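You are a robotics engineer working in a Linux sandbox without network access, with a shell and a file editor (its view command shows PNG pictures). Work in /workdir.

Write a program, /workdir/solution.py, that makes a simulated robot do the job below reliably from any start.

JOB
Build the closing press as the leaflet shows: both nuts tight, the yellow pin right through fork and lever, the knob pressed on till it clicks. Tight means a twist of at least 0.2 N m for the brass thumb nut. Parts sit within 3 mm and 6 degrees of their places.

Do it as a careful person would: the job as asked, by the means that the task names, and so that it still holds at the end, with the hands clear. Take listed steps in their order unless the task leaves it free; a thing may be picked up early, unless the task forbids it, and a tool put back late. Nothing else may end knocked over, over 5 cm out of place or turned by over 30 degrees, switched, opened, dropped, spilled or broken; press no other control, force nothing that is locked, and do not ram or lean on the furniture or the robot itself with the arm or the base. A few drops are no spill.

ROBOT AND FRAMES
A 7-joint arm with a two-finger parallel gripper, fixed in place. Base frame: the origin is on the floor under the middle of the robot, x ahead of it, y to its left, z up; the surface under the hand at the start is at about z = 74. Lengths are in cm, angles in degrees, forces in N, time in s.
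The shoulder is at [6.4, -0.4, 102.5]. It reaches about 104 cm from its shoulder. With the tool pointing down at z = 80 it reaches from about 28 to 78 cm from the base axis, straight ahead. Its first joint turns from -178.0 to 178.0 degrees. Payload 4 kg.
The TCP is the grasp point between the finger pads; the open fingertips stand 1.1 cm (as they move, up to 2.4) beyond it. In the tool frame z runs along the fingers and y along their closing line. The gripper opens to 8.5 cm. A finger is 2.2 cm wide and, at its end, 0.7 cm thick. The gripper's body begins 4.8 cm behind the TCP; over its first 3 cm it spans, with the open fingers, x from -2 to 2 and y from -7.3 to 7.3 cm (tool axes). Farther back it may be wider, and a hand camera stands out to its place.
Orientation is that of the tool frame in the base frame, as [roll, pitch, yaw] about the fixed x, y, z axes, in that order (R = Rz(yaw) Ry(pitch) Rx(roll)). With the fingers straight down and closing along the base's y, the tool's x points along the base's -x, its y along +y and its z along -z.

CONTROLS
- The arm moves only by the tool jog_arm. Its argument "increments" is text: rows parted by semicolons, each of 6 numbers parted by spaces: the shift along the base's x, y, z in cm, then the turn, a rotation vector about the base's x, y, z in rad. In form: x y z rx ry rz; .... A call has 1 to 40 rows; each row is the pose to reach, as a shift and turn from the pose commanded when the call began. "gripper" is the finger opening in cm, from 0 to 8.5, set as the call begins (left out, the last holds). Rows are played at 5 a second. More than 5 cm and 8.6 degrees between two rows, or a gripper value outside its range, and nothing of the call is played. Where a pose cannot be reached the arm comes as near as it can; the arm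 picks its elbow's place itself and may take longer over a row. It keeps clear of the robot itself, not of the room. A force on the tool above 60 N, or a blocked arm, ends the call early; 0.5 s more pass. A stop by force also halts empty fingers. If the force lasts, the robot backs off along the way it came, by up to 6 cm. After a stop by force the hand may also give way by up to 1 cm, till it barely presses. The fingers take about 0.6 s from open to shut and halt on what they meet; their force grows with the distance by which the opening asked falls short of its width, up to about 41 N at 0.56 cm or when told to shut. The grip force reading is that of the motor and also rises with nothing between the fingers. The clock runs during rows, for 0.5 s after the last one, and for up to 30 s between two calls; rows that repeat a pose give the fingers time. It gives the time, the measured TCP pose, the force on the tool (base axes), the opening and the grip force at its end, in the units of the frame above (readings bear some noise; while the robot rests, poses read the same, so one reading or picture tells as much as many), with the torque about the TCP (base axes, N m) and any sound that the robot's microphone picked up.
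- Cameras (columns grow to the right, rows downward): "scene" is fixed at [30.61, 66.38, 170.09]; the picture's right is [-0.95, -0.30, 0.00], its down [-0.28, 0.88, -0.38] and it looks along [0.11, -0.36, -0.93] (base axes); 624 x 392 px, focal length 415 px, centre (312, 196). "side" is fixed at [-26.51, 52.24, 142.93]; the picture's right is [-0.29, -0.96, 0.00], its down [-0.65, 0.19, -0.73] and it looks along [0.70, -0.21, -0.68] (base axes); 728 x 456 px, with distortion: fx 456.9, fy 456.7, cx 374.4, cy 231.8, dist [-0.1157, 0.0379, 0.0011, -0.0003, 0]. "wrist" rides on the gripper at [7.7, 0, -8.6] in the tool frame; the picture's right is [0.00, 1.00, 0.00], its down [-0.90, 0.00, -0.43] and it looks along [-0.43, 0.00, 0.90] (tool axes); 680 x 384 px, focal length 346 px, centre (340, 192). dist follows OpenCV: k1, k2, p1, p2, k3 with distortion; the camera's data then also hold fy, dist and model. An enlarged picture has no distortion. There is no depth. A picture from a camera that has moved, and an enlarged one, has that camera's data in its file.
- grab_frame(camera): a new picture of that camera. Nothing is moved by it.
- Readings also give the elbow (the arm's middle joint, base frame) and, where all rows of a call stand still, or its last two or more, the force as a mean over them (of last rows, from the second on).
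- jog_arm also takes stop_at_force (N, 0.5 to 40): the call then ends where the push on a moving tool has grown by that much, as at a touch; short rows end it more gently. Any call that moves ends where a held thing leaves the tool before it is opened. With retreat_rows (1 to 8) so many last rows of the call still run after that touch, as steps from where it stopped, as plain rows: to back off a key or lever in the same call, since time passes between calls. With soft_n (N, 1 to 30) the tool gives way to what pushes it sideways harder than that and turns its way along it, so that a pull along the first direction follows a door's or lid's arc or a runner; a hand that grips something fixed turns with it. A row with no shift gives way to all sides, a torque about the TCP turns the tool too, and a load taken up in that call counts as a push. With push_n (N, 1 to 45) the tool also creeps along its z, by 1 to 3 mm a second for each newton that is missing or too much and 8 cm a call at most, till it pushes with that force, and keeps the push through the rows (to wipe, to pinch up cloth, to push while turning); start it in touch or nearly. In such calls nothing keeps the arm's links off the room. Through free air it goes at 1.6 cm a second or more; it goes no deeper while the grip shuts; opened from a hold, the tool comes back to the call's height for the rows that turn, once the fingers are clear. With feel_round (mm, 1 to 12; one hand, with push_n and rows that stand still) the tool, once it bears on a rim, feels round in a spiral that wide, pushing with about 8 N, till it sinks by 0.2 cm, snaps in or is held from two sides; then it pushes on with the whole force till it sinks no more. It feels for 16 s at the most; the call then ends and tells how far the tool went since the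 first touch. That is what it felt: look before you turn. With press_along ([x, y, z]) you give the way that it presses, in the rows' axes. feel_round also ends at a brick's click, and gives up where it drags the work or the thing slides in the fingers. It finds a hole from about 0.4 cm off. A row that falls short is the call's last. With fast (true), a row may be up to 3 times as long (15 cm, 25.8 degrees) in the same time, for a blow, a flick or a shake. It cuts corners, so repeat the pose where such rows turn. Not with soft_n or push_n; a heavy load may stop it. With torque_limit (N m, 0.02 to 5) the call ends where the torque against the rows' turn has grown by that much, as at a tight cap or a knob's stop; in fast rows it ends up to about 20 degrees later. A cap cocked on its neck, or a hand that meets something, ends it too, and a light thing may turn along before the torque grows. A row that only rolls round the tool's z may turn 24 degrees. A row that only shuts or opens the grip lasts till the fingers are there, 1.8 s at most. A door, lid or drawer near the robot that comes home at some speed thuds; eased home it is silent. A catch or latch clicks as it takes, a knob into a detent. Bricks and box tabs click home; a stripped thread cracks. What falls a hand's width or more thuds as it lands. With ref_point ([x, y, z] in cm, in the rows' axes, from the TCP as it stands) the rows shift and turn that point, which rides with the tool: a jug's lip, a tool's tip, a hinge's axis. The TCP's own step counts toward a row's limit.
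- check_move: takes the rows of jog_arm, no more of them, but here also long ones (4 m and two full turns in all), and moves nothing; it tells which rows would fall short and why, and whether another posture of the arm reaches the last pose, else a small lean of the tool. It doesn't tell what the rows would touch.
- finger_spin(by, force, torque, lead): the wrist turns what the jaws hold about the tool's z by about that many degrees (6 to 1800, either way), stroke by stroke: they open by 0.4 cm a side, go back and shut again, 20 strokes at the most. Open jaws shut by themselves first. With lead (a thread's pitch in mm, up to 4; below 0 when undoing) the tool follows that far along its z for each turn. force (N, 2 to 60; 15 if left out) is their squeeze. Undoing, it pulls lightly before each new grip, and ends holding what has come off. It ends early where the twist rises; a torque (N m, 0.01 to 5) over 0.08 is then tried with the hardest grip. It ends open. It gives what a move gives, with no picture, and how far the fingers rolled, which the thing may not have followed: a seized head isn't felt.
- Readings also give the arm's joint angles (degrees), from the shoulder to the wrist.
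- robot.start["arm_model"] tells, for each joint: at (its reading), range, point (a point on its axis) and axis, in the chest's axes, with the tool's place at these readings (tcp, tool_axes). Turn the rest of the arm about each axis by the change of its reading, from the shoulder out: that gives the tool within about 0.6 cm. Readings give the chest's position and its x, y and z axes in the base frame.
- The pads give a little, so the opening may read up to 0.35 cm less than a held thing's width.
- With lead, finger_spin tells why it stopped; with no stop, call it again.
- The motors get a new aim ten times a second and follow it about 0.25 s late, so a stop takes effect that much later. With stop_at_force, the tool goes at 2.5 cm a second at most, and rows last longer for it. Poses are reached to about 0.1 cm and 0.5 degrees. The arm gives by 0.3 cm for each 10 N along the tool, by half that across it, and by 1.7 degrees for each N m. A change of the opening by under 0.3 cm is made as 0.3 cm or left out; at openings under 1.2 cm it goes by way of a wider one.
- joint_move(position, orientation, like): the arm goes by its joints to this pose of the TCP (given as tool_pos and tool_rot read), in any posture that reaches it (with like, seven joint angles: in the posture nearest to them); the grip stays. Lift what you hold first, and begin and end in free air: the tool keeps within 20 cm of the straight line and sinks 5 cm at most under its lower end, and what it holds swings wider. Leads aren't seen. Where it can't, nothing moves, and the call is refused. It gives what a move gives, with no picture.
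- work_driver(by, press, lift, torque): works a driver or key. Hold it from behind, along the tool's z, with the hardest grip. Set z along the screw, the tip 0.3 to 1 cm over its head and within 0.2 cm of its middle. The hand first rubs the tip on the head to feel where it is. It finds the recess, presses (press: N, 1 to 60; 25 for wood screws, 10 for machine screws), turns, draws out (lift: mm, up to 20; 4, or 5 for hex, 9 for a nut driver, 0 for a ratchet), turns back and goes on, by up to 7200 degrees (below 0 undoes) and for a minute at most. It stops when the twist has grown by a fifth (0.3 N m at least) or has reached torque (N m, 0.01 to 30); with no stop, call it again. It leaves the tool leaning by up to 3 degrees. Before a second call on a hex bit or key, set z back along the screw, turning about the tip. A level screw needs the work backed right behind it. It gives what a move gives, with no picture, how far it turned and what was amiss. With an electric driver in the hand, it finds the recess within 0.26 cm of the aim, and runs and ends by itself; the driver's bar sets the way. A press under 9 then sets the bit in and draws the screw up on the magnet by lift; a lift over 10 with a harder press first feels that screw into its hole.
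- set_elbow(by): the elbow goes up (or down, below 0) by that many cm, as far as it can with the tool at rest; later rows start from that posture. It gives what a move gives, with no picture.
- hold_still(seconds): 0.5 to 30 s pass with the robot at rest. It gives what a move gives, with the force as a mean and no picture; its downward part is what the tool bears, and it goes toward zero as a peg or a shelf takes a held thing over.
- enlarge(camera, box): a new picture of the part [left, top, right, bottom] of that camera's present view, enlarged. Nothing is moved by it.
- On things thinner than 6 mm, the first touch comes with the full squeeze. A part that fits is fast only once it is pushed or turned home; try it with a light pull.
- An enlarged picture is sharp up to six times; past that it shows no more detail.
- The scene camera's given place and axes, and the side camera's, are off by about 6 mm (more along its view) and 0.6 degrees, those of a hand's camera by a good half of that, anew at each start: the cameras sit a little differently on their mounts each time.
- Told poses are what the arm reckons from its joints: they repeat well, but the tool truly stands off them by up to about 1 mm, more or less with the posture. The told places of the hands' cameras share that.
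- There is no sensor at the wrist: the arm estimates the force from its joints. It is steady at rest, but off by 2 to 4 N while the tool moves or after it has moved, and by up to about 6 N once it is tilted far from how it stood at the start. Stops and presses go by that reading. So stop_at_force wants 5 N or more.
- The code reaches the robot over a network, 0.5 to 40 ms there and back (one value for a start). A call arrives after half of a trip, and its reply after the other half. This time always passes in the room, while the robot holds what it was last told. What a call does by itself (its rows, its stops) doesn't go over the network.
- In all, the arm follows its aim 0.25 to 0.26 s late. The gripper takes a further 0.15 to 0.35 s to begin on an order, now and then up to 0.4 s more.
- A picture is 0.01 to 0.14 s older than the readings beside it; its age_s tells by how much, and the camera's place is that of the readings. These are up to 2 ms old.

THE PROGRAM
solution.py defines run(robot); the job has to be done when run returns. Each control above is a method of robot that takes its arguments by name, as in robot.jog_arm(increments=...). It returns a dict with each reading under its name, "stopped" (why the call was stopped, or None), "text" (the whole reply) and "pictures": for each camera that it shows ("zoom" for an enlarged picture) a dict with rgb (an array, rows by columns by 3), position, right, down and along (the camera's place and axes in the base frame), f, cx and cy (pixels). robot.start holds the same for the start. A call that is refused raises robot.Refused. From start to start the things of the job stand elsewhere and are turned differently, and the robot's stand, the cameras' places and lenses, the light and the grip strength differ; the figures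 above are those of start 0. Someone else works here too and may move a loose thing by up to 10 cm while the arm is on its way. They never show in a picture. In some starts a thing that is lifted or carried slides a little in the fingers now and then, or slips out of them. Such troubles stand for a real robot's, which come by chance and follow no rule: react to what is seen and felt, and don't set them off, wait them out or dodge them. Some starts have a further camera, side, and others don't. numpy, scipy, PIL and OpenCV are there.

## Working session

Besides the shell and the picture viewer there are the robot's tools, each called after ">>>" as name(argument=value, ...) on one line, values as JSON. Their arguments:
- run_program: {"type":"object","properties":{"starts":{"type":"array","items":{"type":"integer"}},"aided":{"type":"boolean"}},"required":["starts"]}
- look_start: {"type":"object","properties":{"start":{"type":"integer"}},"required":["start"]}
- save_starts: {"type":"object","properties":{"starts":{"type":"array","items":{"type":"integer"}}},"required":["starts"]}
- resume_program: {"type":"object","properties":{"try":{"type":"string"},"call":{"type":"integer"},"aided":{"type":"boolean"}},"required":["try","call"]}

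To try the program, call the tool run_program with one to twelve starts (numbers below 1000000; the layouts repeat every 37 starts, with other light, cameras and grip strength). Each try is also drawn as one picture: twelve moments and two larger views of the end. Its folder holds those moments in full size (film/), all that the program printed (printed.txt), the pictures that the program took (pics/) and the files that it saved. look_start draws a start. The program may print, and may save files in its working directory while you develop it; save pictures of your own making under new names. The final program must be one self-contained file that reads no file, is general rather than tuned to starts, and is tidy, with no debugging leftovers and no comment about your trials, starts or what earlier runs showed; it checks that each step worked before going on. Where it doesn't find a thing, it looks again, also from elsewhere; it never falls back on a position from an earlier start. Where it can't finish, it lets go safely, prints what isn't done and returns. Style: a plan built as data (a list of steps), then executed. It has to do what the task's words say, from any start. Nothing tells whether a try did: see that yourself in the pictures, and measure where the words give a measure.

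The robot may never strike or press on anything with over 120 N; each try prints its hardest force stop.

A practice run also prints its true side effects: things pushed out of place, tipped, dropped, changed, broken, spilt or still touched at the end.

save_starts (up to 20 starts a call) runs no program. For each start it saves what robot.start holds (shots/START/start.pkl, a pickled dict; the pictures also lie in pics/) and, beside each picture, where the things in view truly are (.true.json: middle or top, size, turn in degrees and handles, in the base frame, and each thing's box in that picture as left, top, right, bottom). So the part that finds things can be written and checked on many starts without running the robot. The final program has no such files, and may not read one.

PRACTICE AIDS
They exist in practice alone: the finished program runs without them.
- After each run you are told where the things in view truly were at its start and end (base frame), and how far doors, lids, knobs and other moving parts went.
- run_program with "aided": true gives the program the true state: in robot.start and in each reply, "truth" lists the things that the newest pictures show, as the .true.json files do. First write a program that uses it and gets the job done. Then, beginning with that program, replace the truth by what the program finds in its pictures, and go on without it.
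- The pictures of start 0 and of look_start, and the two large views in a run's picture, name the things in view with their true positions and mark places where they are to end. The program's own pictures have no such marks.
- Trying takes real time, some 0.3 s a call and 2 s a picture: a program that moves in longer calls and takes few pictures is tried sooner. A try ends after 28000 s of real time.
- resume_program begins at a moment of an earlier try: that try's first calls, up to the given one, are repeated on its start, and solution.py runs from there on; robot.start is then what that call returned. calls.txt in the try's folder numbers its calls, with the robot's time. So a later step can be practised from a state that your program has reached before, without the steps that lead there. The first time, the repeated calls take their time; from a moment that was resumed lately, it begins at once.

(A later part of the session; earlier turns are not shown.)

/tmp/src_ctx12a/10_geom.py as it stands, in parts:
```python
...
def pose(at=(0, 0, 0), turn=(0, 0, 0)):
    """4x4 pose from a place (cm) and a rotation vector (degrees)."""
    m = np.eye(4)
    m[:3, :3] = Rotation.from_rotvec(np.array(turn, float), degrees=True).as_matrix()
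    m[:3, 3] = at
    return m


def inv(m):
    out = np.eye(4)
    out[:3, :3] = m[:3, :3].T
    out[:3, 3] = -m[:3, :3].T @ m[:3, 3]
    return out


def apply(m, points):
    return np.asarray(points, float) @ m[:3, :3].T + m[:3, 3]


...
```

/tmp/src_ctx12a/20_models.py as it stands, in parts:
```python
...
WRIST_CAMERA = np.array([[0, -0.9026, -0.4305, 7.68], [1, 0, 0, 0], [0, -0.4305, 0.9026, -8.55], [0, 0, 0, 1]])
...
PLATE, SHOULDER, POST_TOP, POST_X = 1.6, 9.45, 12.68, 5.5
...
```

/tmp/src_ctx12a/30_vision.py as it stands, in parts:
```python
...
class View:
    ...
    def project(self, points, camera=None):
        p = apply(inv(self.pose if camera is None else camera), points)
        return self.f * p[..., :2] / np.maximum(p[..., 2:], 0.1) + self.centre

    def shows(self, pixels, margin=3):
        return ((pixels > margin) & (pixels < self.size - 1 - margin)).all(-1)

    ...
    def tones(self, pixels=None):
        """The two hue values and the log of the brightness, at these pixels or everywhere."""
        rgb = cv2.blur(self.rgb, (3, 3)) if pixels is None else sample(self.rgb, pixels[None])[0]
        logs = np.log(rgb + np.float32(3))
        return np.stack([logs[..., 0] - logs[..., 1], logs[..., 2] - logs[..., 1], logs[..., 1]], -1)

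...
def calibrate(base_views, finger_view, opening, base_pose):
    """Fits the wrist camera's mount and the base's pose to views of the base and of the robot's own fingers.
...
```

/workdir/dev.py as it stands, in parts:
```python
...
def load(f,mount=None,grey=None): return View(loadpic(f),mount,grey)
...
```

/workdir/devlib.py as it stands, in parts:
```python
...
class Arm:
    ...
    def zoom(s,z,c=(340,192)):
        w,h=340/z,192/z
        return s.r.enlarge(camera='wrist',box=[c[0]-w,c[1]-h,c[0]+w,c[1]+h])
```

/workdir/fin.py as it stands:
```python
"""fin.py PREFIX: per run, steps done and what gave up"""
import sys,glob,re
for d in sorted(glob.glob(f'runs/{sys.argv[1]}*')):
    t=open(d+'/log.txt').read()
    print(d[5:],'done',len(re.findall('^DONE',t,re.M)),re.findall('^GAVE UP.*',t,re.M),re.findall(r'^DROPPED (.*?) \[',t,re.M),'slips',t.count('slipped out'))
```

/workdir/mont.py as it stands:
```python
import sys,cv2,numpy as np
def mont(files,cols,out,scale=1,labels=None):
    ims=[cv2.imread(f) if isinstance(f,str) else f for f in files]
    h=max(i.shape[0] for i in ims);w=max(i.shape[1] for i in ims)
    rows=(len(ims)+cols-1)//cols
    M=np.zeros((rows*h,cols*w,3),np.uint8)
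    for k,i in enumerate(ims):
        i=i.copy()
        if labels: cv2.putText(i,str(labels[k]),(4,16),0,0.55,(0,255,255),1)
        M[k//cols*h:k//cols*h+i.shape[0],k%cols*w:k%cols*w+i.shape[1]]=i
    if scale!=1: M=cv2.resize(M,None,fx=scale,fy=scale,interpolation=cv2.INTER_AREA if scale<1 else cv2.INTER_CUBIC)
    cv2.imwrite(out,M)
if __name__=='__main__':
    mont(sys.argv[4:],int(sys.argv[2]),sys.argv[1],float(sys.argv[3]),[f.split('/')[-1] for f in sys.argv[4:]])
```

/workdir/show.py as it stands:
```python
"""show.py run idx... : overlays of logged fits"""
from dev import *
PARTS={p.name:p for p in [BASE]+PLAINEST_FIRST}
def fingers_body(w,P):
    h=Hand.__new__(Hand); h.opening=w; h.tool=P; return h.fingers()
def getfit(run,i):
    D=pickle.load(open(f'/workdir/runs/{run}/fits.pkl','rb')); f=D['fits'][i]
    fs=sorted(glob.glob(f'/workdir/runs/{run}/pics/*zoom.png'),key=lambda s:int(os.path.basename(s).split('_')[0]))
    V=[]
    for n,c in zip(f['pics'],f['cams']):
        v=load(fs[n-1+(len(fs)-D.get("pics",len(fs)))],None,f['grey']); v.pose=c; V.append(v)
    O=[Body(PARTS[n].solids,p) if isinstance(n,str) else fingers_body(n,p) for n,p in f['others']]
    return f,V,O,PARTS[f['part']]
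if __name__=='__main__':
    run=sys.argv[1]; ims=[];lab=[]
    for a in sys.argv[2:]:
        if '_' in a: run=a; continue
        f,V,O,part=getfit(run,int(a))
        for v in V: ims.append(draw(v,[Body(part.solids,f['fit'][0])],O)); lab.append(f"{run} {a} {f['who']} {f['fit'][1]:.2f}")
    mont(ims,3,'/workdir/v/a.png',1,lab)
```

>>> run_program(starts=[1025,1026,1027,1028,1029,1030,1031,1032,1033,1034,1035,1036])

```text
start 1025: the program ran to its end; ended at 1368 s after 550 calls; force stops 0; side effects: none; picture: runs/060_start1025/film.png
truly, at the start (base frame, cm): brass die middle [34.0, 39.6, 75.1], turned 24.0 degrees; ram bar middle [27.5, 48.8, 74.7], turned -41.0 degrees; black punch middle [48.1, 34.3, 75.9], turned -125.0 degrees; blue bridge middle [44.2, 20.7, 76.5], turned 141.0 degrees; push rod middle [48.0, 56.6, 75.9], turned 29.0 degrees; steel lever middle [16.4, 47.4, 75.4], turned -101.0 degrees; yellow pivot pin middle [73.9, 44.5, 74.6], turned -133.0 degrees; return spring middle [28.8, 67.3, 76.2], turned 107.0 degrees; red spacer middle [32.2, 55.7, 75.0], turned -161.0 degrees; return spring middle [41.3, 36.8, 76.2], turned -45.0 degrees; red spacer middle [43.2, 60.0, 75.0], turned -5.0 degrees; black ball knob middle [33.7, 28.8, 75.3], turned 82.0 degrees; brass thumb nut middle [17.3, 58.3, 74.7], turned -35.0 degrees; brass thumb nut middle [25.8, 58.4, 74.7], turned 56.0 degrees
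truly, at the end (base frame, cm): brass die middle [42.8, 50.6, 75.9], turned 135.0 degrees; ram bar middle [42.8, 50.6, 80.8], turned -45.0 degrees; black punch middle [42.8, 50.5, 80.6], turned -125.0 degrees; blue bridge middle [44.0, 51.8, 86.1], turned -45.0 degrees; push rod middle [42.8, 50.6, 84.4], turned -3.0 degrees; steel lever middle [41.9, 49.7, 87.7], turned -46.0 degrees; yellow pivot pin middle [46.2, 52.8, 87.4], turned -46.0 degrees; return spring middle [46.7, 46.6, 77.8], turned 66.0 degrees; red spacer middle [38.9, 54.4, 82.5], turned -131.0 degrees; return spring middle [38.9, 54.5, 77.8], turned -34.0 degrees; red spacer middle [46.7, 46.6, 82.5], turned -6.0 degrees; black ball knob middle [37.8, 45.9, 89.0], turned 83.0 degrees; brass thumb nut middle [46.7, 46.7, 85.7], turned -103.0 degrees; brass thumb nut middle [38.9, 54.4, 85.7], turned -10.0 degrees; pin rack middle [57.6, 40.0, 75.1], turned -45.0 degrees

start 1026: the program ran to its end; ended at 1323 s after 536 calls; force stops 0; side effects: none; picture: runs/060_start1026/film.png
truly, at the start (base frame, cm): brass die middle [29.1, 26.2, 75.1], turned -112.0 degrees; ram bar middle [41.2, 36.3, 74.7], turned -90.0 degrees; black punch middle [41.4, -6.9, 75.9], turned 146.0 degrees; blue bridge middle [37.5, 7.9, 76.5], turned 13.0 degrees; push rod middle [45.0, -0.1, 75.9], turned 90.0 degrees; steel lever middle [31.2, 34.0, 75.4], turned -113.0 degrees; yellow pivot pin middle [59.7, 3.5, 74.6], turned -180.0 degrees; return spring middle [51.0, 3.4, 76.2], turned -114.0 degrees; red spacer middle [47.4, 28.2, 75.0], turned 6.0 degrees; return spring middle [60.0, 20.1, 76.2], turned 57.0 degrees; red spacer middle [36.5, 27.1, 75.0], turned 72.0 degrees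; black ball knob middle [36.2, 19.4, 75.3], turned 52.0 degrees; brass thumb nut middle [57.3, 40.3, 74.7], turned 31.0 degrees; brass thumb nut middle [42.9, 18.5, 74.7], turned 177.0 degrees; pin rack middle [54.0, -2.5, 75.1], turned -90.0 degrees; grey outlet spout middle [49.5, 49.8, 78.3], turned -90.0 degrees
truly, at the end (base frame, cm): brass die middle [51.0, 15.5, 75.9], turned -90.0 degrees; ram bar middle [51.0, 15.5, 80.8], turned -90.0 degrees; black punch middle [51.1, 15.5, 80.6], turned 162.0 degrees; blue bridge middle [52.8, 15.5, 86.1], turned -90.0 degrees; push rod middle [51.0, 15.5, 84.4], turned 90.0 degrees; steel lever middle [49.8, 15.6, 87.7], turned -91.0 degrees; yellow pivot pin middle [55.0, 14.8, 87.4], turned -90.0 degrees; return spring middle [51.0, 10.0, 77.8], turned -151.0 degrees; red spacer middle [50.9, 10.0, 82.5], turned -15.0 degrees; return spring middle [51.0, 21.0, 77.8], turned 70.0 degrees; red spacer middle [51.0, 21.0, 82.5], turned 57.0 degrees; black ball knob middle [44.2, 15.6, 88.9], turned 23.0 degrees; brass thumb nut middle [51.0, 21.0, 85.7], turned 82.0 degrees; brass thumb nut middle [51.0, 10.0, 85.7], turned 6.0 degrees; pin rack middle [54.0, -2.5, 75.1], turned -90.0 degrees; leaflet middle [78.7, 14.6, 87.3], turned -79.0 degrees

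start 1027: the program ran to its end; ended at 1416 s after 572 calls; force stops 0; side effects: none; picture: runs/060_start1027/film.png
truly, at the start (base frame, cm): brass die middle [66.6, 32.5, 75.1], turned -146.0 degrees; ram bar middle [42.7, 61.2, 74.7], turned 138.0 degrees; black punch middle [59.1, 37.9, 75.9], turned -101.0 degrees; blue bridge middle [45.3, 25.6, 76.5], turned -44.0 degrees; push rod middle [36.6, 36.8, 75.9], turned -13.0 degrees; steel lever middle [27.3, 39.3, 75.4], turned -38.0 degrees; yellow pivot pin middle [51.1, 35.1, 74.6], turned 86.0 degrees; return spring middle [38.0, 57.9, 76.2], turned 105.0 degrees; red spacer middle [20.6, 39.0, 75.0], turned 41.0 degrees; return spring middle [45.9, 38.7, 76.2], turned -141.0 degrees; red spacer middle [24.6, 55.6, 75.0], turned -155.0 degrees; black ball knob middle [35.0, 31.0, 75.3], turned -94.0 degrees; brass thumb nut middle [33.9, 62.6, 74.7], turned 83.0 degrees; brass thumb nut middle [33.7, 49.4, 74.7], turned -50.0 degrees; pin rack middle [61.2, 36.4, 75.1], turned -45.0 degrees
truly, at the end (base frame, cm): brass die middle [46.3, 47.1, 75.9], turned -45.0 degrees; ram bar middle [46.3, 47.0, 80.8], turned 135.0 degrees; black punch middle [46.3, 47.0, 80.6], turned -85.0 degrees; blue bridge middle [47.6, 48.2, 86.1], turned -45.0 degrees; push rod middle [46.3, 47.0, 84.4], turned -13.0 degrees; steel lever middle [45.4, 46.1, 87.7], turned -45.0 degrees; yellow pivot pin middle [49.7, 49.3, 87.4], turned -46.0 degrees; return spring middle [50.2, 43.1, 77.8], turned 60.0 degrees; red spacer middle [42.4, 50.9, 82.5], turned 10.0 degrees; return spring middle [42.4, 50.9, 77.8], turned -145.0 degrees; red spacer middle [50.1, 43.1, 82.5], turned 176.0 degrees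; black ball knob middle [41.5, 42.2, 88.9], turned -82.0 degrees; brass thumb nut middle [42.4, 50.9, 85.7], turned 36.0 degrees; brass thumb nut middle [50.2, 43.2, 85.7], turned -147.0 degrees; pin rack middle [61.2, 36.4, 75.1], turned -45.0 degrees; leaflet middle [61.8, 64.2, 87.3], turned -40.0 degrees

start 1028: the program ran to its end; ended at 1327 s after 505 calls; force stops 0; side effects: none; picture: runs/060_start1028/film.png
truly, at the start (base frame, cm): brass die middle [42.1, 29.2, 75.1], turned 113.0 degrees; ram bar middle [18.7, 50.5, 74.7], turned -48.0 degrees; black punch middle [53.3, 34.0, 75.9], turned 24.0 degrees; blue bridge middle [34.0, 39.2, 76.5], turned -53.0 degrees; push rod middle [30.2, 63.0, 75.9], turned -117.0 degrees; steel lever middle [14.9, 45.6, 75.4], turned -135.0 degrees; yellow pivot pin middle [49.8, 49.3, 74.6], turned 4.0 degrees; return spring middle [12.7, 58.6, 76.2], turned -19.0 degrees; red spacer middle [24.6, 75.1, 75.0], turned 20.0 degrees; return spring middle [39.8, 58.2, 76.2], turned 172.0 degrees; red spacer middle [8.5, 44.6, 75.0], turned -107.0 degrees; black ball knob middle [21.4, 34.8, 75.3], turned 116.0 degrees; brass thumb nut middle [4.3, 59.9, 74.7], turned -155.0 degrees; brass thumb nut middle [26.7, 50.3, 74.7], turned -18.0 degrees; pin rack middle [50.5, 40.0, 75.1], turned -45.0 degrees
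truly, at the end (base frame, cm): brass die middle [35.7, 50.6, 75.9], turned 135.0 degrees; ram bar middle [35.7, 50.6, 80.8], turned -45.0 degrees; black punch middle [35.7, 50.6, 80.6], turned 36.0 degrees; blue bridge middle [36.9, 51.8, 86.1], turned -45.0 degrees; push rod middle [35.7, 50.6, 84.4], turned -131.0 degrees; steel lever middle [34.9, 49.6, 87.7], turned -43.0 degrees; yellow pivot pin middle [39.0, 52.9, 87.4], turned -46.0 degrees; return spring middle [31.8, 54.5, 77.8], turned -56.0 degrees; red spacer middle [31.8, 54.5, 82.5], turned -40.0 degrees; return spring middle [39.5, 46.7, 77.8], turned 163.0 degrees; red spacer middle [39.5, 46.7, 82.5], turned -152.0 degrees; black ball knob middle [31.1, 45.5, 89.0], turned 102.0 degrees; brass thumb nut middle [39.6, 46.7, 85.7], turned 135.0 degrees; brass thumb nut middle [31.8, 54.5, 85.7], turned -45.0 degrees; pin rack middle [50.5, 40.0, 75.1], turned -45.0 degrees; leaflet middle [54.2, 65.4, 87.3], turned -45.0 degrees

start 1029: the program ran to its end; ended at 1439 s after 559 calls; force stops 0; side effects: none; picture: runs/060_start1029/film.png
truly, at the start (base frame, cm): brass die middle [46.8, 49.2, 75.1], turned 111.0 degrees; ram bar middle [16.1, 53.8, 74.7], turned -47.0 degrees; black punch middle [46.7, 42.6, 75.9], turned -138.0 degrees; blue bridge middle [37.7, 32.6, 76.5], turned 50.0 degrees; push rod middle [52.3, 41.8, 75.9], turned -59.0 degrees; steel lever middle [25.4, 40.5, 75.4], turned -138.0 degrees; yellow pivot pin middle [46.6, 25.6, 74.6], turned 109.0 degrees; return spring middle [33.3, 59.1, 76.2], turned 145.0 degrees; red spacer middle [30.9, 65.4, 75.0], turned 116.0 degrees; return spring middle [13.8, 45.6, 76.2], turned -73.0 degrees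; red spacer middle [7.0, 45.0, 75.0], turned 66.0 degrees; black ball knob middle [32.4, 21.6, 75.3], turned 43.0 degrees; brass thumb nut middle [9.8, 50.8, 74.7], turned -78.0 degrees; brass thumb nut middle [23.8, 53.4, 74.7], turned -131.0 degrees; red catch cup middle [6.0, 62.6, 76.4], turned -45.0 degrees
truly, at the end (base frame, cm): brass die middle [39.2, 47.1, 75.9], turned 135.0 degrees; ram bar middle [39.2, 47.0, 80.8], turned -45.0 degrees; black punch middle [39.2, 47.0, 80.6], turned -33.0 degrees; blue bridge middle [40.5, 48.3, 86.1], turned -46.0 degrees; push rod middle [39.3, 47.1, 84.4], turned -59.0 degrees; steel lever middle [38.3, 46.2, 87.7], turned -45.0 degrees; yellow pivot pin middle [42.6, 49.3, 87.4], turned -45.0 degrees; return spring middle [35.3, 50.9, 77.8], turned 144.0 degrees; red spacer middle [35.3, 50.9, 82.5], turned 100.0 degrees; return spring middle [43.1, 43.1, 77.8], turned -112.0 degrees; red spacer middle [43.1, 43.1, 82.5], turned 20.0 degrees; black ball knob middle [34.4, 42.3, 88.9], turned 43.0 degrees; brass thumb nut middle [43.1, 43.2, 85.7], turned -161.0 degrees; brass thumb nut middle [35.3, 50.9, 85.7], turned 177.0 degrees; pin rack middle [54.1, 36.4, 75.1], turned -45.0 degrees; leaflet middle [53.7, 65.3, 87.3], turned -47.0 degrees

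start 1030: the program ran to its end; ended at 1271 s after 530 calls; force stops 0; side effects: none; picture: runs/060_start1030/film.png
truly, at the start (base frame, cm): brass die middle [41.7, 31.8, 75.1], turned -70.0 degrees; ram bar middle [27.3, 57.2, 74.7], turned 43.0 degrees; black punch middle [39.2, 24.8, 75.9], turned 154.0 degrees; blue bridge middle [52.1, 22.4, 76.5], turned -22.0 degrees; push rod middle [44.0, 41.7, 75.9], turned -96.0 degrees; steel lever middle [36.7, 43.8, 75.4], turned -35.0 degrees; yellow pivot pin middle [66.9, 44.7, 74.6], turned -75.0 degrees; return spring middle [55.0, 57.6, 76.2], turned -106.0 degrees; red spacer middle [58.1, 46.8, 75.0], turned 50.0 degrees; return spring middle [56.8, 52.1, 76.2], turned 62.0 degrees; red spacer middle [50.4, 52.0, 75.0], turned 52.0 degrees; black ball knob middle [23.1, 38.4, 75.3], turned -142.0 degrees; brass thumb nut middle [33.7, 48.9, 74.7], turned -150.0 degrees; brass thumb nut middle [42.4, 54.5, 74.7], turned 74.0 degrees; pin rack middle [64.7, 32.9, 75.1], turned -45.0 degrees
truly, at the end (base frame, cm): brass die middle [49.8, 43.5, 75.9], turned 135.0 degrees; ram bar middle [49.9, 43.5, 80.8], turned -45.0 degrees; black punch middle [49.9, 43.5, 80.6], turned 169.0 degrees; blue bridge middle [51.0, 44.7, 86.1], turned -45.0 degrees; push rod middle [49.8, 43.5, 84.4], turned -112.0 degrees; steel lever middle [48.9, 42.7, 87.7], turned -45.0 degrees; yellow pivot pin middle [53.2, 45.8, 87.4], turned -46.0 degrees; return spring middle [45.9, 47.4, 77.8], turned -104.0 degrees; red spacer middle [46.0, 47.4, 82.5], turned 49.0 degrees; return spring middle [53.7, 39.6, 77.8], turned 64.0 degrees; red spacer middle [53.7, 39.6, 82.5], turned 51.0 degrees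; black ball knob middle [44.9, 38.8, 89.0], turned -159.0 degrees; brass thumb nut middle [53.7, 39.6, 85.7], turned 116.0 degrees; brass thumb nut middle [45.9, 47.4, 85.7], turned 109.0 degrees; pin rack middle [64.7, 32.9, 75.1], turned -45.0 degrees

start 1031: the program ran to its end; ended at 1313 s after 526 calls; force stops 0; side effects: none; picture: runs/060_start1031/film.png
truly, at the start (base frame, cm): brass die middle [40.8, 28.8, 75.1], turned 45.0 degrees; ram bar middle [10.7, 46.7, 74.7], turned -164.0 degrees; black punch middle [50.0, 17.3, 75.9], turned 20.0 degrees; blue bridge middle [37.4, 10.7, 76.5], turned 121.0 degrees; push rod middle [59.4, 27.3, 75.9], turned 22.0 degrees; steel lever middle [17.6, 43.5, 75.4], turned 135.0 degrees; yellow pivot pin middle [52.2, 46.1, 74.6], turned -62.0 degrees; return spring middle [29.3, 66.2, 76.2], turned -54.0 degrees; red spacer middle [18.3, 35.4, 75.0], turned -16.0 degrees; return spring middle [37.8, 49.0, 76.2], turned 0.0 degrees; red spacer middle [17.0, 29.1, 75.0], turned -22.0 degrees; black ball knob middle [28.9, 23.2, 75.3], turned -131.0 degrees; brass thumb nut middle [25.3, 58.1, 74.7], turned -73.0 degrees; brass thumb nut middle [30.9, 52.0, 74.7], turned 15.0 degrees; red catch cup middle [6.0, 55.5, 76.4], turned -45.0 degrees; white thumb nut middle [-3.2, 57.6, 74.7], turned -45.0 degrees
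truly, at the end (base frame, cm): brass die middle [39.2, 40.0, 75.9], turned 135.0 degrees; ram bar middle [39.2, 40.0, 80.8], turned -45.0 degrees; black punch middle [39.3, 40.0, 80.6], turned 55.0 degrees; blue bridge middle [40.5, 41.2, 86.1], turned -45.0 degrees; push rod middle [39.3, 40.0, 84.4], turned 36.0 degrees; steel lever middle [38.3, 39.1, 87.7], turned -46.0 degrees; yellow pivot pin middle [42.6, 42.2, 87.4], turned -46.0 degrees; return spring middle [35.3, 43.9, 77.8], turned -53.0 degrees; red spacer middle [43.1, 36.0, 82.5], turned -47.0 degrees; return spring middle [43.1, 36.0, 77.8], turned 19.0 degrees; red spacer middle [35.4, 43.8, 82.5], turned -54.0 degrees; black ball knob middle [34.3, 35.2, 88.9], turned -133.0 degrees; brass thumb nut middle [35.3, 43.9, 85.7], turned -167.0 degrees; brass thumb nut middle [43.1, 36.1, 85.7], turned -53.0 degrees; pin rack middle [54.1, 29.4, 75.1], turned -45.0 degrees; leaflet middle [56.3, 63.6, 87.3], turned -47.0 degrees

start 1032: the program ran to its end; ended at 1417 s after 579 calls; force stops 0; side effects: none; picture: runs/060_start1032/film.png
truly, at the start (base frame, cm): brass die middle [28.0, 14.3, 75.1], turned 56.0 degrees; ram bar middle [59.5, 8.1, 74.7], turned -68.0 degrees; black punch middle [39.7, -8.0, 75.9], turned -78.0 degrees; blue bridge middle [34.1, -22.8, 76.5], turned -43.0 degrees; push rod middle [44.2, -18.5, 75.9], turned -165.0 degrees; steel lever middle [33.9, 9.6, 75.4], turned 178.0 degrees; yellow pivot pin middle [60.5, -28.8, 74.6], turned 47.0 degrees; return spring middle [53.2, -13.2, 76.2], turned -74.0 degrees; red spacer middle [25.0, 1.0, 75.0], turned 90.0 degrees; return spring middle [47.7, -16.2, 76.2], turned 132.0 degrees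; red spacer middle [32.0, -2.6, 75.0], turned -125.0 degrees; black ball knob middle [26.7, -9.2, 75.3], turned -171.0 degrees; brass thumb nut middle [52.1, 10.2, 74.7], turned -151.0 degrees; brass thumb nut middle [44.1, -6.7, 74.7], turned 13.0 degrees; pin rack middle [54.0, -22.5, 75.1], turned -90.0 degrees
truly, at the end (base frame, cm): brass die middle [51.0, -4.5, 75.9], turned -90.0 degrees; ram bar middle [51.0, -4.5, 80.8], turned -90.0 degrees; black punch middle [51.1, -4.5, 80.6], turned -56.0 degrees; blue bridge middle [52.8, -4.6, 86.1], turned -90.0 degrees; push rod middle [51.0, -4.6, 84.4], turned -133.0 degrees; steel lever middle [49.8, -4.6, 87.7], turned -90.0 degrees; yellow pivot pin middle [55.0, -5.4, 87.4], turned -90.0 degrees; return spring middle [51.0, -10.1, 77.8], turned -55.0 degrees; red spacer middle [51.0, 1.0, 82.5], turned 90.0 degrees; return spring middle [51.0, 1.0, 77.8], turned 112.0 degrees; red spacer middle [50.9, -10.0, 82.5], turned -125.0 degrees; black ball knob middle [44.2, -4.6, 89.0], turned -142.0 degrees; brass thumb nut middle [51.0, 1.0, 85.7], turned 129.0 degrees; brass thumb nut middle [51.0, -10.0, 85.7], turned -38.0 degrees; pin rack middle [54.0, -22.5, 75.1], turned -90.0 degrees; leaflet middle [79.2, 0.5, 87.3], turned -82.0 degrees

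start 1033: the program ran to its end; ended at 1409 s after 579 calls; force stops 0; side effects: none; picture: runs/060_start1033/film.png
truly, at the start (base frame, cm): brass die middle [36.1, 28.0, 75.1], turned 162.0 degrees; ram bar middle [47.4, 23.5, 74.7], turned 173.0 degrees; black punch middle [45.3, -24.9, 75.9], turned 79.0 degrees; blue bridge middle [30.5, -15.8, 76.5], turned 106.0 degrees; push rod middle [39.9, -11.5, 75.9], turned -163.0 degrees; steel lever middle [29.6, 15.4, 75.4], turned 6.0 degrees; yellow pivot pin middle [57.6, -10.2, 74.6], turned 179.0 degrees; return spring middle [58.1, 12.7, 76.2], turned -14.0 degrees; red spacer middle [61.9, -1.5, 75.0], turned -153.0 degrees; return spring middle [52.0, 11.5, 76.2], turned -27.0 degrees; red spacer middle [59.5, 20.4, 75.0], turned 142.0 degrees; black ball knob middle [33.9, -4.2, 75.3], turned -72.0 degrees; brass thumb nut middle [39.1, 3.0, 74.7], turned 91.0 degrees; brass thumb nut middle [41.5, -4.2, 74.7], turned 165.0 degrees; grey outlet spout middle [49.5, 34.8, 78.3], turned -90.0 degrees; yellow funnel middle [56.3, 36.0, 77.8], turned -90.0 degrees
truly, at the end (base frame, cm): brass die middle [51.0, 0.5, 75.9], turned 90.0 degrees; ram bar middle [51.0, 0.5, 80.8], turned -90.0 degrees; black punch middle [51.1, 0.5, 80.6], turned 108.0 degrees; blue bridge middle [52.8, 0.5, 86.1], turned -90.0 degrees; push rod middle [51.0, 0.5, 84.4], turned -148.0 degrees; steel lever middle [49.8, 0.5, 87.7], turned -89.0 degrees; yellow pivot pin middle [55.0, -0.4, 87.4], turned -90.0 degrees; return spring middle [51.0, 6.0, 77.8], turned -4.0 degrees; red spacer middle [50.9, -5.0, 82.5], turned -152.0 degrees; return spring middle [50.9, -5.0, 77.8], turned 54.0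 degrees; red spacer middle [51.0, 6.0, 82.5], turned 127.0 degrees; black ball knob middle [44.2, 0.4, 88.9], turned -58.0 degrees; brass thumb nut middle [51.0, 6.0, 85.7], turned 6.0 degrees; brass thumb nut middle [51.0, -5.0, 85.7], turned 174.0 degrees; pin rack middle [54.0, -17.5, 75.1], turned -90.0 degrees; leaflet middle [79.7, 0.6, 87.3], turned -86.0 degrees

start 1034: the program ran to its end; ended at 460 s after 209 calls; force stops 0; side effects: none; picture: runs/060_start1034/film.png
truly, at the start (base frame, cm): brass die middle [36.2, 54.0, 75.1], turned -171.0 degrees; ram bar middle [28.2, 30.1, 74.7], turned 42.0 degrees; black punch middle [48.4, 38.4, 75.9], turned 115.0 degrees; blue bridge middle [35.4, 19.7, 76.5], turned -40.0 degrees; push rod middle [44.2, 22.2, 75.9], turned 152.0 degrees; steel lever middle [18.3, 44.5, 75.4], turned 62.0 degrees; yellow pivot pin middle [43.8, 49.6, 74.6], turned -126.0 degrees; return spring middle [8.8, 53.5, 76.2], turned 121.0 degrees; red spacer middle [25.9, 70.6, 75.0], turned -44.0 degrees; return spring middle [27.2, 54.7, 76.2], turned 19.0 degrees; red spacer middle [14.7, 39.2, 75.0], turned -23.0 degrees; black ball knob middle [19.0, 53.3, 75.3], turned 166.0 degrees; brass thumb nut middle [27.7, 62.5, 74.7], turned 145.0 degrees; brass thumb nut middle [29.3, 40.1, 74.7], turned 36.0 degrees; pin rack middle [50.5, 32.9, 75.1], turned -45.0 degrees
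truly, at the end (base frame, cm): brass die middle [35.6, 43.5, 75.9], turned -45.0 degrees; ram bar middle [28.2, 30.1, 74.7], turned 42.0 degrees; black punch middle [48.4, 38.4, 75.9], turned 115.0 degrees; blue bridge middle [35.4, 19.7, 76.5], turned -40.0 degrees; push rod middle [44.2, 22.2, 75.9], turned 152.0 degrees; steel lever middle [18.3, 44.5, 75.4], turned 62.0 degrees; yellow pivot pin middle [43.8, 49.6, 74.6], turned -126.0 degrees; return spring middle [31.8, 47.4, 77.8], turned 79.0 degrees; red spacer middle [25.9, 70.6, 75.0], turned -44.0 degrees; return spring middle [28.1, 81.4, 75.1], turned -178.0 degrees; red spacer middle [14.7, 39.2, 75.0], turned -23.0 degrees; black ball knob middle [19.0, 53.3, 75.3], turned 166.0 degrees; brass thumb nut middle [27.7, 62.5, 74.7], turned 145.0 degrees; brass thumb nut middle [29.3, 40.1, 74.7], turned 36.0 degrees; red catch cup middle [2.5, 59.0, 76.4], turned -45.0 degrees; white thumb nut middle [-6.7, 61.2, 74.7], turned -45.0 degrees
Stopped: the spring is not to be seen. Not done: right spring, ram bar onto the posts, punch into the ram bar, left spacer, right spacer, bridge onto the posts, left thumb nut, right thumb nut, push rod into the bridge, lever into the fork, pin through fork and lever, knob onto the lever

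start 1035: the program ran to its end; ended at 1787 s after 685 calls; force stops 0; side effects: none; picture: runs/060_start1035/film.png
truly, at the start (base frame, cm): brass die middle [20.3, 31.3, 75.1], turned 123.0 degrees; ram bar middle [19.2, 54.0, 74.7], turned -45.0 degrees; black punch middle [41.4, 34.4, 75.9], turned -104.0 degrees; blue bridge middle [43.4, 24.0, 76.5], turned 42.0 degrees; push rod middle [24.1, 58.3, 75.9], turned 145.0 degrees; steel lever middle [10.5, 53.6, 75.4], turned -129.0 degrees; yellow pivot pin middle [45.5, 53.0, 74.6], turned 55.0 degrees; return spring middle [22.4, 65.9, 76.2], turned 48.0 degrees; red spacer middle [47.3, 45.2, 75.0], turned -88.0 degrees; return spring middle [33.8, 41.0, 76.2], turned -34.0 degrees; red spacer middle [38.7, 38.3, 75.0], turned 23.0 degrees; black ball knob middle [18.0, 40.5, 75.3], turned -5.0 degrees; brass thumb nut middle [20.2, 71.0, 74.7], turned 50.0 degrees; brass thumb nut middle [38.8, 59.6, 74.7], turned -18.0 degrees; pin rack middle [50.5, 40.0, 75.1], turned -45.0 degrees
truly, at the end (base frame, cm): brass die middle [35.7, 50.5, 75.9], turned 135.0 degrees; ram bar middle [35.7, 50.6, 80.8], turned -45.0 degrees; black punch middle [35.7, 50.6, 80.6], turned -103.0 degrees; blue bridge middle [36.9, 51.8, 86.1], turned -45.0 degrees; push rod middle [35.6, 50.6, 84.4], turned 84.0 degrees; steel lever middle [34.7, 49.7, 87.7], turned -45.0 degrees; yellow pivot pin middle [39.0, 52.9, 87.4], turned -45.0 degrees; return spring middle [31.8, 54.4, 77.8], turned 32.0 degrees; red spacer middle [39.6, 46.7, 82.5], turned -73.0 degrees; return spring middle [39.6, 46.7, 77.8], turned -110.0 degrees; red spacer middle [31.8, 54.4, 82.5], turned 38.0 degrees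; black ball knob middle [30.8, 45.7, 88.9], turned -31.0 degrees; brass thumb nut middle [39.6, 46.7, 85.7], turned 113.0 degrees; brass thumb nut middle [31.8, 54.5, 85.7], turned -103.0 degrees; pin rack middle [50.5, 40.0, 75.1], turned -45.0 degrees; leaflet middle [49.8, 73.0, 87.3], turned -54.0 degrees

start 1036: the program ran to its end; ended at 1401 s after 567 calls; force stops 0; side effects: none; picture: runs/060_start1036/film.png
truly, at the start (base frame, cm): brass die middle [33.8, 35.0, 75.1], turned 61.0 degrees; ram bar middle [28.3, 57.6, 74.7], turned -45.0 degrees; black punch middle [47.1, 48.0, 75.9], turned 39.0 degrees; blue bridge middle [61.9, 23.3, 76.5], turned 46.0 degrees; push rod middle [44.5, 20.4, 75.9], turned 92.0 degrees; steel lever middle [10.0, 35.3, 75.4], turned -135.0 degrees; yellow pivot pin middle [44.8, 29.5, 74.6], turned 29.0 degrees; return spring middle [45.9, 42.5, 76.2], turned -8.0 degrees; red spacer middle [18.9, 41.8, 75.0], turned -44.0 degrees; return spring middle [52.6, 42.4, 76.2], turned 40.0 degrees; red spacer middle [10.0, 42.8, 75.0], turned 32.0 degrees; black ball knob middle [29.6, 27.4, 75.3], turned -114.0 degrees; brass thumb nut middle [15.8, 51.8, 74.7], turned 32.0 degrees; brass thumb nut middle [28.6, 39.2, 74.7], turned 34.0 degrees; red catch cup middle [6.0, 55.5, 76.4], turned -45.0 degrees; grey outlet spout middle [13.9, 63.2, 78.3], turned -45.0 degrees
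truly, at the end (base frame, cm): brass die middle [39.2, 40.0, 75.9], turned 134.0 degrees; ram bar middle [39.2, 39.9, 80.8], turned -45.0 degrees; black punch middle [39.2, 40.0, 80.6], turned 36.0 degrees; blue bridge middle [40.4, 41.2, 86.1], turned -45.0 degrees; push rod middle [39.2, 40.0, 84.4], turned 107.0 degrees; steel lever middle [38.3, 39.1, 87.7], turned -45.0 degrees; yellow pivot pin middle [42.5, 42.2, 87.4], turned -45.0 degrees; return spring middle [43.1, 36.1, 77.8], turned 14.0 degrees; red spacer middle [35.4, 43.8, 82.5], turned -74.0 degrees; return spring middle [35.3, 43.9, 77.8], turned 50.0 degrees; red spacer middle [43.1, 36.1, 82.5], turned -13.0 degrees; black ball knob middle [34.4, 35.1, 88.9], turned -67.0 degrees; brass thumb nut middle [43.1, 36.1, 85.7], turned -35.0 degrees; brass thumb nut middle [35.3, 43.9, 85.7], turned -34.0 degrees; pin rack middle [54.1, 29.4, 75.1], turned -45.0 degrees; leaflet middle [61.9, 58.5, 87.3], turned -35.0 degrees
```

View /workdir/runs/060_start1034/film.png

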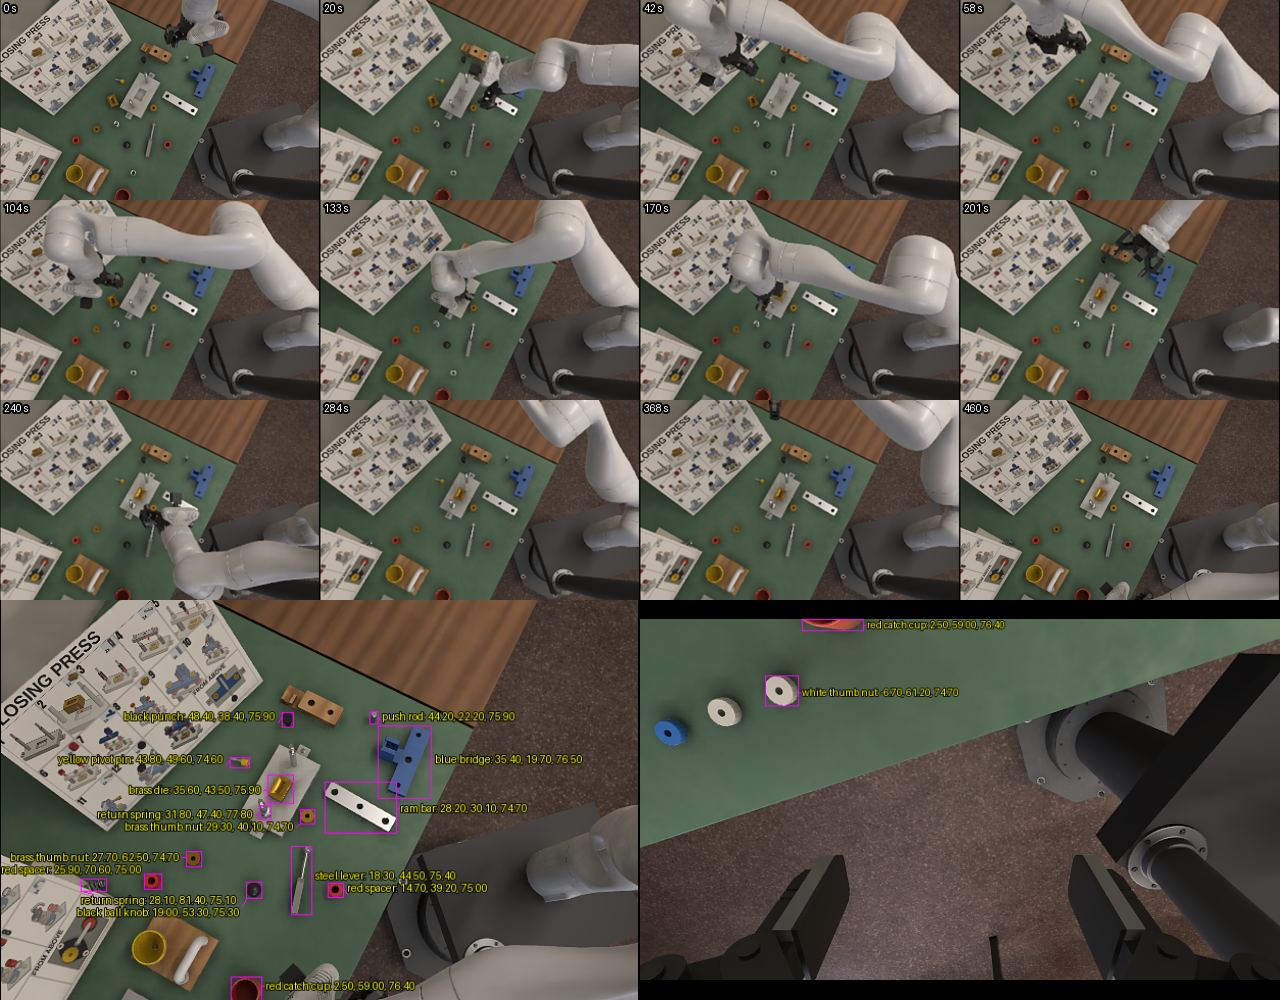

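```bash
cd /workdir && cp solution.py /tmp/solution_060.py && cp solution.py keep_solution_060.py.txt && cp -r src /tmp/src_060 && python3 fin.py 060; ls runs/060_start1034/pics | wc -l; sed -n 95,210p runs/060_start1034/calls.txt | cut -c1-150
```

```text
182
95 203.9 s set_elbow
96 204.0 s enlarge
97 207.4 s jog_arm
98 207.5 s enlarge
99 210.4 s jog_arm
100 210.5 s enlarge
101 213.4 s jog_arm
102 215.0 s set_elbow
103 215.0 s enlarge
104 222.9 s jog_arm
105 222.9 s enlarge
106 223.8 s jog_arm
107 225.8 s jog_arm
108 227.5 s jog_arm
109 228.4 s jog_arm
110 228.5 s enlarge
111 232.4 s jog_arm
112 234.2 s jog_arm
113 235.3 s jog_arm
114 239.7 s jog_arm
115 239.7 s enlarge
116 243.3 s jog_arm
117 244.6 s set_elbow
118 244.7 s enlarge
119 248.1 s jog_arm
120 248.1 s enlarge
121 251.1 s jog_arm
122 251.1 s enlarge
123 254.0 s jog_arm
124 256.0 s set_elbow
125 256.0 s enlarge
126 265.8 s jog_arm
127 265.9 s enlarge
128 268.2 s jog_arm
129 268.3 s enlarge
130 270.8 s jog_arm
131 270.9 s enlarge
132 273.2 s jog_arm
133 273.3 s enlarge
134 276.1 s jog_arm
135 276.1 s enlarge
136 278.5 s jog_arm
137 278.5 s enlarge
138 283.9 s jog_arm
139 283.9 s enlarge
140 286.4 s jog_arm
141 287.2 s set_elbow
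142 287.2 s enlarge
143 290.0 s jog_arm
144 290.0 s enlarge
145 292.5 s jog_arm
146 292.5 s enlarge
147 295.1 s jog_arm
148 295.1 s enlarge
149 297.3 s jog_arm
150 297.3 s enlarge
151 329.2 s jog_arm
152 329.3 s enlarge
153 332.2 s jog_arm
154 332.3 s enlarge
155 335.2 s jog_arm
156 335.3 s enlarge
157 341.1 s jog_arm
158 341.1 s enlarge
159 344.2 s jog_arm
160 344.3 s enlarge
161 347.2 s jog_arm
162 347.3 s enlarge
163 355.6 s jog_arm
164 355.6 s enlarge
165 357.8 s jog_arm
166 357.8 s enlarge
167 360.4 s jog_arm
168 360.4 s enlarge
169 362.8 s jog_arm
170 362.8 s enlarge
171 365.4 s jog_arm
172 365.4 s enlarge
173 367.8 s jog_arm
174 367.8 s enlarge
175 370.8 s jog_arm
176 370.8 s enlarge
177 373.2 s jog_arm
178 373.2 s enlarge
179 376.0 s jog_arm
180 376.0 s enlarge
181 378.4 s jog_arm
182 378.4 s enlarge
183 381.0 s jog_arm
184 381.1 s enlarge
185 383.2 s jog_arm
186 383.2 s enlarge
187 416.4 s jog_arm
188 416.4 s enlarge
189 419.5 s jog_arm
190 419.5 s enlarge
191 422.6 s jog_arm
192 422.6 s enlarge
193 426.8 s jog_arm
194 426.8 s enlarge
195 429.8 s jog_arm
196 429.8 s enlarge
197 432.8 s jog_arm
198 432.8 s enlarge
199 441.7 s jog_arm
200 443.6 s jog_arm
201 443.6 s enlarge
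202 445.8 s jog_arm
203 445.8 s enlarge
204 451.2 s jog_arm
205 451.2 s enlarge
206 453.4 s jog_arm
207 453.4 s enlarge
208 457.0 s jog_arm
209 459.8 s jog_armTraceback (most recent call last):
  File "/workdir/fin.py", line 4, in <module>
    t=open(d+'/log.txt').read()
      ~~~~^^^^^^^^^^^^^^
FileNotFoundError: [Errno 2] No such file or directory: 'runs/060_start1025/log.txt'
```

```bash
cd /workdir && cat dev.py | head -60; cat devlib.py | head -60; ls runs/060_start1034/pics | tail -70 | tr '\n' ' '; cat t_lost.py
```

```text
import glob,json,pickle,os,sys
import numpy as np
np.set_printoptions(precision=3,suppress=True,linewidth=170)
for _f in sorted(glob.glob('/workdir/src/*.py')): exec(compile(open(_f).read(),_f,'exec'))
from mont import mont
def loadpic(f):
    j=json.load(open(f[:-3]+'json')); j['rgb']=cv2.imread(f)[:,:,::-1].copy(); return j
def load(f,mount=None,grey=None): return View(loadpic(f),mount,grey)
def draw(view,bodies,others=(),k=1,im=None,col=(0,255,255)):
    if im is None: im=cv2.resize(view.rgb[:,:,::-1],None,fx=k,fy=k,interpolation=cv2.INTER_CUBIC)
    for b in bodies:
        e=Edges(view,b,others,3)
        if not len(e.points): continue
        o,w=e.match(np.zeros(len(e.points)),1.6)
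        for p,ww in zip(e.pixels,w):
            cv2.circle(im,tuple(np.rint(((p+0.5)*k-0.5)*8).astype(int).tolist()),7,col if ww>0.2 else (255,0,255),-1,cv2.LINE_AA,3)
    return im
import inspect
def shape_fit(views,fn,P,pspread,mount=None,fixed=(),sig=0.1,iters=5,others=(),per_view=0.02):
    allp={k:v.default for k,v in inspect.signature(fn).parameters.items()}
    names=[k for k in allp if k not in fixed]
    d=np.array([allp[k] for k in names],float); ps=np.maximum(np.array(pspread,float),1e-5)
    nv=len(views); offs=np.zeros((nv,3)); cams=[v.pose for v in views]
    mk=lambda d: fn(**{**allp,**dict(zip(names,d))})
    for it in range(iters):
        S=mk(d);E=[];J=[];idx=[]
        for k,v in enumerate(views):
            v.pose=shifted(cams[k],offs[k]); e=Edges(v,Body(S,P),others,8,900)
            if not len(e.points): continue
            eye=apply(inv(P),v.eye); step=max(3/v.scale(P[:3,3]),sum(s.half.sum() for s in S if s.drawn)*3/900)
            al=lambda S:np.vstack([s.outline(eye,step)[0] for s in S if s.drawn])
            A=al(S); j=np.array([np.argmin(np.abs(A-p).sum(1)) for p in e.points]); cols=[]
            for h in np.eye(len(d))*1e-6:
                B=al(mk(d+h)); sg=1
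                if len(B)!=len(A): B=al(mk(d-h)); sg=-1
                cols.append(sg*(B[j]-A[j])/1e-6 if len(B)==len(A) else 0*A[j])
            E.append(e);idx.append(k);J.append(np.stack(cols,-1))
        def travel(x):
            P2=P@pose(x[:3],x[3:6]); o=x[6+len(d):].reshape(-1,3)
            return [((e.view.project(apply(P2,e.points+j@x[6:6+len(d)]),shifted(cams[k],offs[k]+o[k]))-e.pixels)*e.normals).sum(1) for e,j,k in zip(E,J,idx)]
        sp=np.r_[ps,np.full(len(d),sig),np.full(3*nv,max(per_view,1e-5))]
        x=refine(E,travel,np.zeros(len(sp)),sp,(4,3,2,1.5,1) if it<2 else (1.5,1,0.8))
        P=P@pose(x[:3],x[3:6]); d=d+x[6:6+len(d)]; offs+=x[6+len(d):].reshape(-1,3)
    for k,v in enumerate(views): v.pose=shifted(cams[k],offs[k])
    print({k:round(float(a),3) for k,a in zip(names,d)},' pose',P[:3,3],turn_of(P))
    return mk(d),P
KIND={'brass die':DIE,'ram bar':RAM,'black punch':PUNCH,'blue bridge':BRIDGE,'push rod':ROD,'steel lever':LEVER,'yellow pivot pin':PIN,'return spring':SPRING,'red spacer':SPACER,'black ball knob':KNOB,'brass thumb nut':NUT}
def truth_pose(t,z=74.0):
    k=KIND[t['name']]; P=pose([*t['centre'][:2],z],t['yaw']*Z)
    if k is BRIDGE: P=P@pose(-1.75*Y)
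    if k is LEVER: P=P@pose(5.25*Y)
    if k is PIN: P=P@PIN.rests[0]
    return P
def survey_of(run):
    S=pickle.load(open(f'/workdir/runs/{run}/state.pkl','rb'))
    fs=sorted(glob.glob(f'/workdir/runs/{run}/pics/*zoom.png'))
    S['views']=[load(f,S['mount']) for f in fs[-12:]]; S['cal']=[load(f,S['mount']) for f in fs[-19:-13]]
    g=np.median([np.median(v.tones(v.project(apply(S['frame'],[(x,y,1.6) for x in(-3,0,3) for y in(-3,3)]))),0) for v in S['cal']],0)
    for v in S['views']+S['cal']: v.grey=g
    S['parts']=[(KIND[t['name']],truth_pose(t,S['frame'][2,3])) for t in S['truth'] if t['name'] in KIND]
import numpy as np, time
from scipy.spatial.transform import Rotation as Rot
CAM_T=np.array([7.7,0,-8.6])
def down(yaw):
    return Rot.from_euler('xyz',[180,0,180+yaw],degrees=True)
class Arm:
    def __init__(s,robot):
        s.r=robot; s.upd(robot.start)
    def upd(s,r):
        s.last=r; s.p=np.array(r['tool_pos'],float); s.R=Rot.from_euler('xyz',r['tool_rot'],degrees=True); return r
    def go(s,p,R=None,step=4.5,astep=8,**kw):
        R=s.R if R is None else R
        d=np.array(p,float)-s.p; w=(R*s.R.inv()).as_rotvec()
        n=max(1,int(np.ceil(max(np.linalg.norm(d)/step,np.degrees(np.linalg.norm(w))/astep))))
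        rows=[np.r_[d,w]*(k+1)/n for k in range(n)]
        return s.upd(s.r.jog_arm(increments='; '.join(' '.join('%.4f'%v for v in x) for x in rows),**kw))
    def jm(s,p,R,**kw):
        return s.upd(s.r.joint_move(position=[float(v) for v in p],orientation=[float(v) for v in R.as_euler('xyz',degrees=True)],**kw))
    def view(s,target,yaw,tilt,dist,**kw):
        R=down(yaw)*Rot.from_euler('y',tilt,degrees=True)
        c=np.array(target)-dist*R.apply([-0.4327,0,0.9015])
        return s.jm(c-R.apply(CAM_T),R,**kw)
    def zoom(s,z,c=(340,192)):
        w,h=340/z,192/z
        return s.r.enlarge(camera='wrist',box=[c[0]-w,c[1]-h,c[0]+w,c[1]+h])
164_zoom.json 164_zoom.png 167_zoom.json 167_zoom.png 170_zoom.json 170_zoom.png 172_zoom.json 172_zoom.png 174_zoom.json 174_zoom.png 176_zoom.json 176_zoom.png 178_zoom.json 178_zoom.png 181_zoom.json 181_zoom.png 183_zoom.json 183_zoom.png 185_zoom.json 185_zoom.png 187_zoom.json 187_zoom.png 189_zoom.json 189_zoom.png 192_zoom.json 192_zoom.png 194_zoom.json 194_zoom.png 196_zoom.json 196_zoom.png 198_zoom.json 198_zoom.png 200_zoom.json 200_zoom.png 202_zoom.json 202_zoom.png 205_zoom.json 205_zoom.png 207_zoom.json 207_zoom.png 209_zoom.json 209_zoom.png 211_zoom.json 211_zoom.png 213_zoom.json 213_zoom.png 215_zoom.json 215_zoom.png 217_zoom.json 217_zoom.png 220_zoom.json 220_zoom.png 222_zoom.json 222_zoom.png 224_zoom.json 224_zoom.png 226_zoom.json 226_zoom.png 228_zoom.json 228_zoom.png 230_zoom.json 230_zoom.png 234_zoom.json 234_zoom.png 236_zoom.json 236_zoom.png 238_zoom.json 238_zoom.png 240_zoom.json 240_zoom.png """t_lost.py RUN STEP k: offline identify() on the k-th exam of a step, with the state at the step's beginning"""
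from dd import *
import show,time
run,step,k=sys.argv[1],int(sys.argv[2]),int(sys.argv[3])
t=open(f'runs/{run}/log.txt').read(); m=re.search(rf'^STEP {step} .*?(?=^STEP|\Z)',t,re.S|re.M)[0]
ids=[int(i) for i in re.findall(r' fit(\d+) measure',m)]; D=info(run); G={}
for i in ids: G.setdefault(tuple(D['fits'][i]['pics']),i)
ids=list(G.values()); print(len(ids),'exams'); f,V,O,part=show.getfit(run,ids[k])
d=pickle.load(open(f'runs/{run}/state_{step}.pkl','rb')); th=lambda L:[Thing(PARTS[n],p) for n,p in L]
b=Bench.__new__(Bench); b.frame=d['frame']; b.built=th(d['built']); b.loose=[o for o in th(d['loose']) if o.part is not part]; b.hint=None
t0=time.time(); s,x=b.identify(V,Thing(part,f['pose']),True); print(s,middle_of(x),angle_between(x.pose[:3,2],Z),time.time()-t0)
for o in b.loose: print(o.part.name,round(b.measure(V,o)[0],2),end='; ')
print()
for c in b.likeliest(V,part,apply(inv(b.frame),middle_of(Thing(part,f['pose'])))*(X+Y),(18,18),b.built): print(round(b.measure(V,c)[0],2),apply(inv(b.frame),middle_of(c)).round(1),round(angle_between(c.pose[:3,2],Z)))
```

```bash
cd /workdir && cat > t_1034.py <<'P'
from dev import *
run='060_start1034'
fs=sorted(glob.glob(f'runs/{run}/pics/*zoom.png'),key=lambda s:int(os.path.basename(s).split('_')[0]))
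def state():
    if os.path.exists('/tmp/s1034.pkl'): return pickle.load(open('/tmp/s1034.pkl','rb'))
    V=[load(f) for f in fs[1:8]]; fing=V[-1]; fing.told=WRIST_CAMERA.astype(float)
    mount,frame,sc=calibrate(V[:6],fing,8.51,pose((35.65,43.5,74),-45*Z)); print(sc,frame,mount)
    plate=apply(frame,[(x,y,PLATE) for x in (-3,0,3) for y in (-3,3)])
    grey=np.median([v.tones(v.project(plate)) for v in V[:6]],axis=(0,1))
    pickle.dump((mount,frame,grey),open('/tmp/s1034.pkl','wb')); return mount,frame,grey
mount,frame,grey=state()
target=np.array([28.1,81.4,75.1])
if __name__=='__main__':
    print(apply(inv(frame),target)); ims=[];lab=[]
    for i,f in enumerate(fs):
        v=load(f,mount,grey); p=v.project(target)
        if i>=43 and v.shows(p):
            im=v.rgb[:,:,::-1].copy(); cv2.circle(im,tuple(int(a) for a in p),40,(255,0,255),1); ims.append(im); lab.append(f'{i} {os.path.basename(f)}')
    print(len(fs),lab); mont(ims[:12],3,'v/a.png',1,lab[:12])
P
python3 t_1034.py
```

```text
[np.float64(0.87697308084843), np.float64(0.9780721504346827), np.float64(0.9553152403452406), np.float64(0.9101186596755321), np.float64(0.9618479512076342), np.float64(0.9611268272126965), np.float64(0.7614881688083254)] [[ 0.707  0.707  0.    35.653]
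 [-0.707  0.707  0.    43.544]
 [ 0.     0.     1.    74.059]
 [ 0.     0.     0.     1.   ]] [[ 1.    -0.001  0.005 -0.021]
 [ 0.001  1.    -0.004  0.023]
 [-0.005  0.004  1.    -0.485]
 [ 0.     0.     0.     1.   ]]
[-32.098  21.443   1.041]
88 ['44 143_zoom.png', '49 156_zoom.png', '58 176_zoom.png', '63 187_zoom.png', '64 189_zoom.png', '65 192_zoom.png', '76 215_zoom.png', '78 220_zoom.png', '79 222_zoom.png', '80 224_zoom.png', '81 226_zoom.png', '82 228_zoom.png', '83 230_zoom.png']
```

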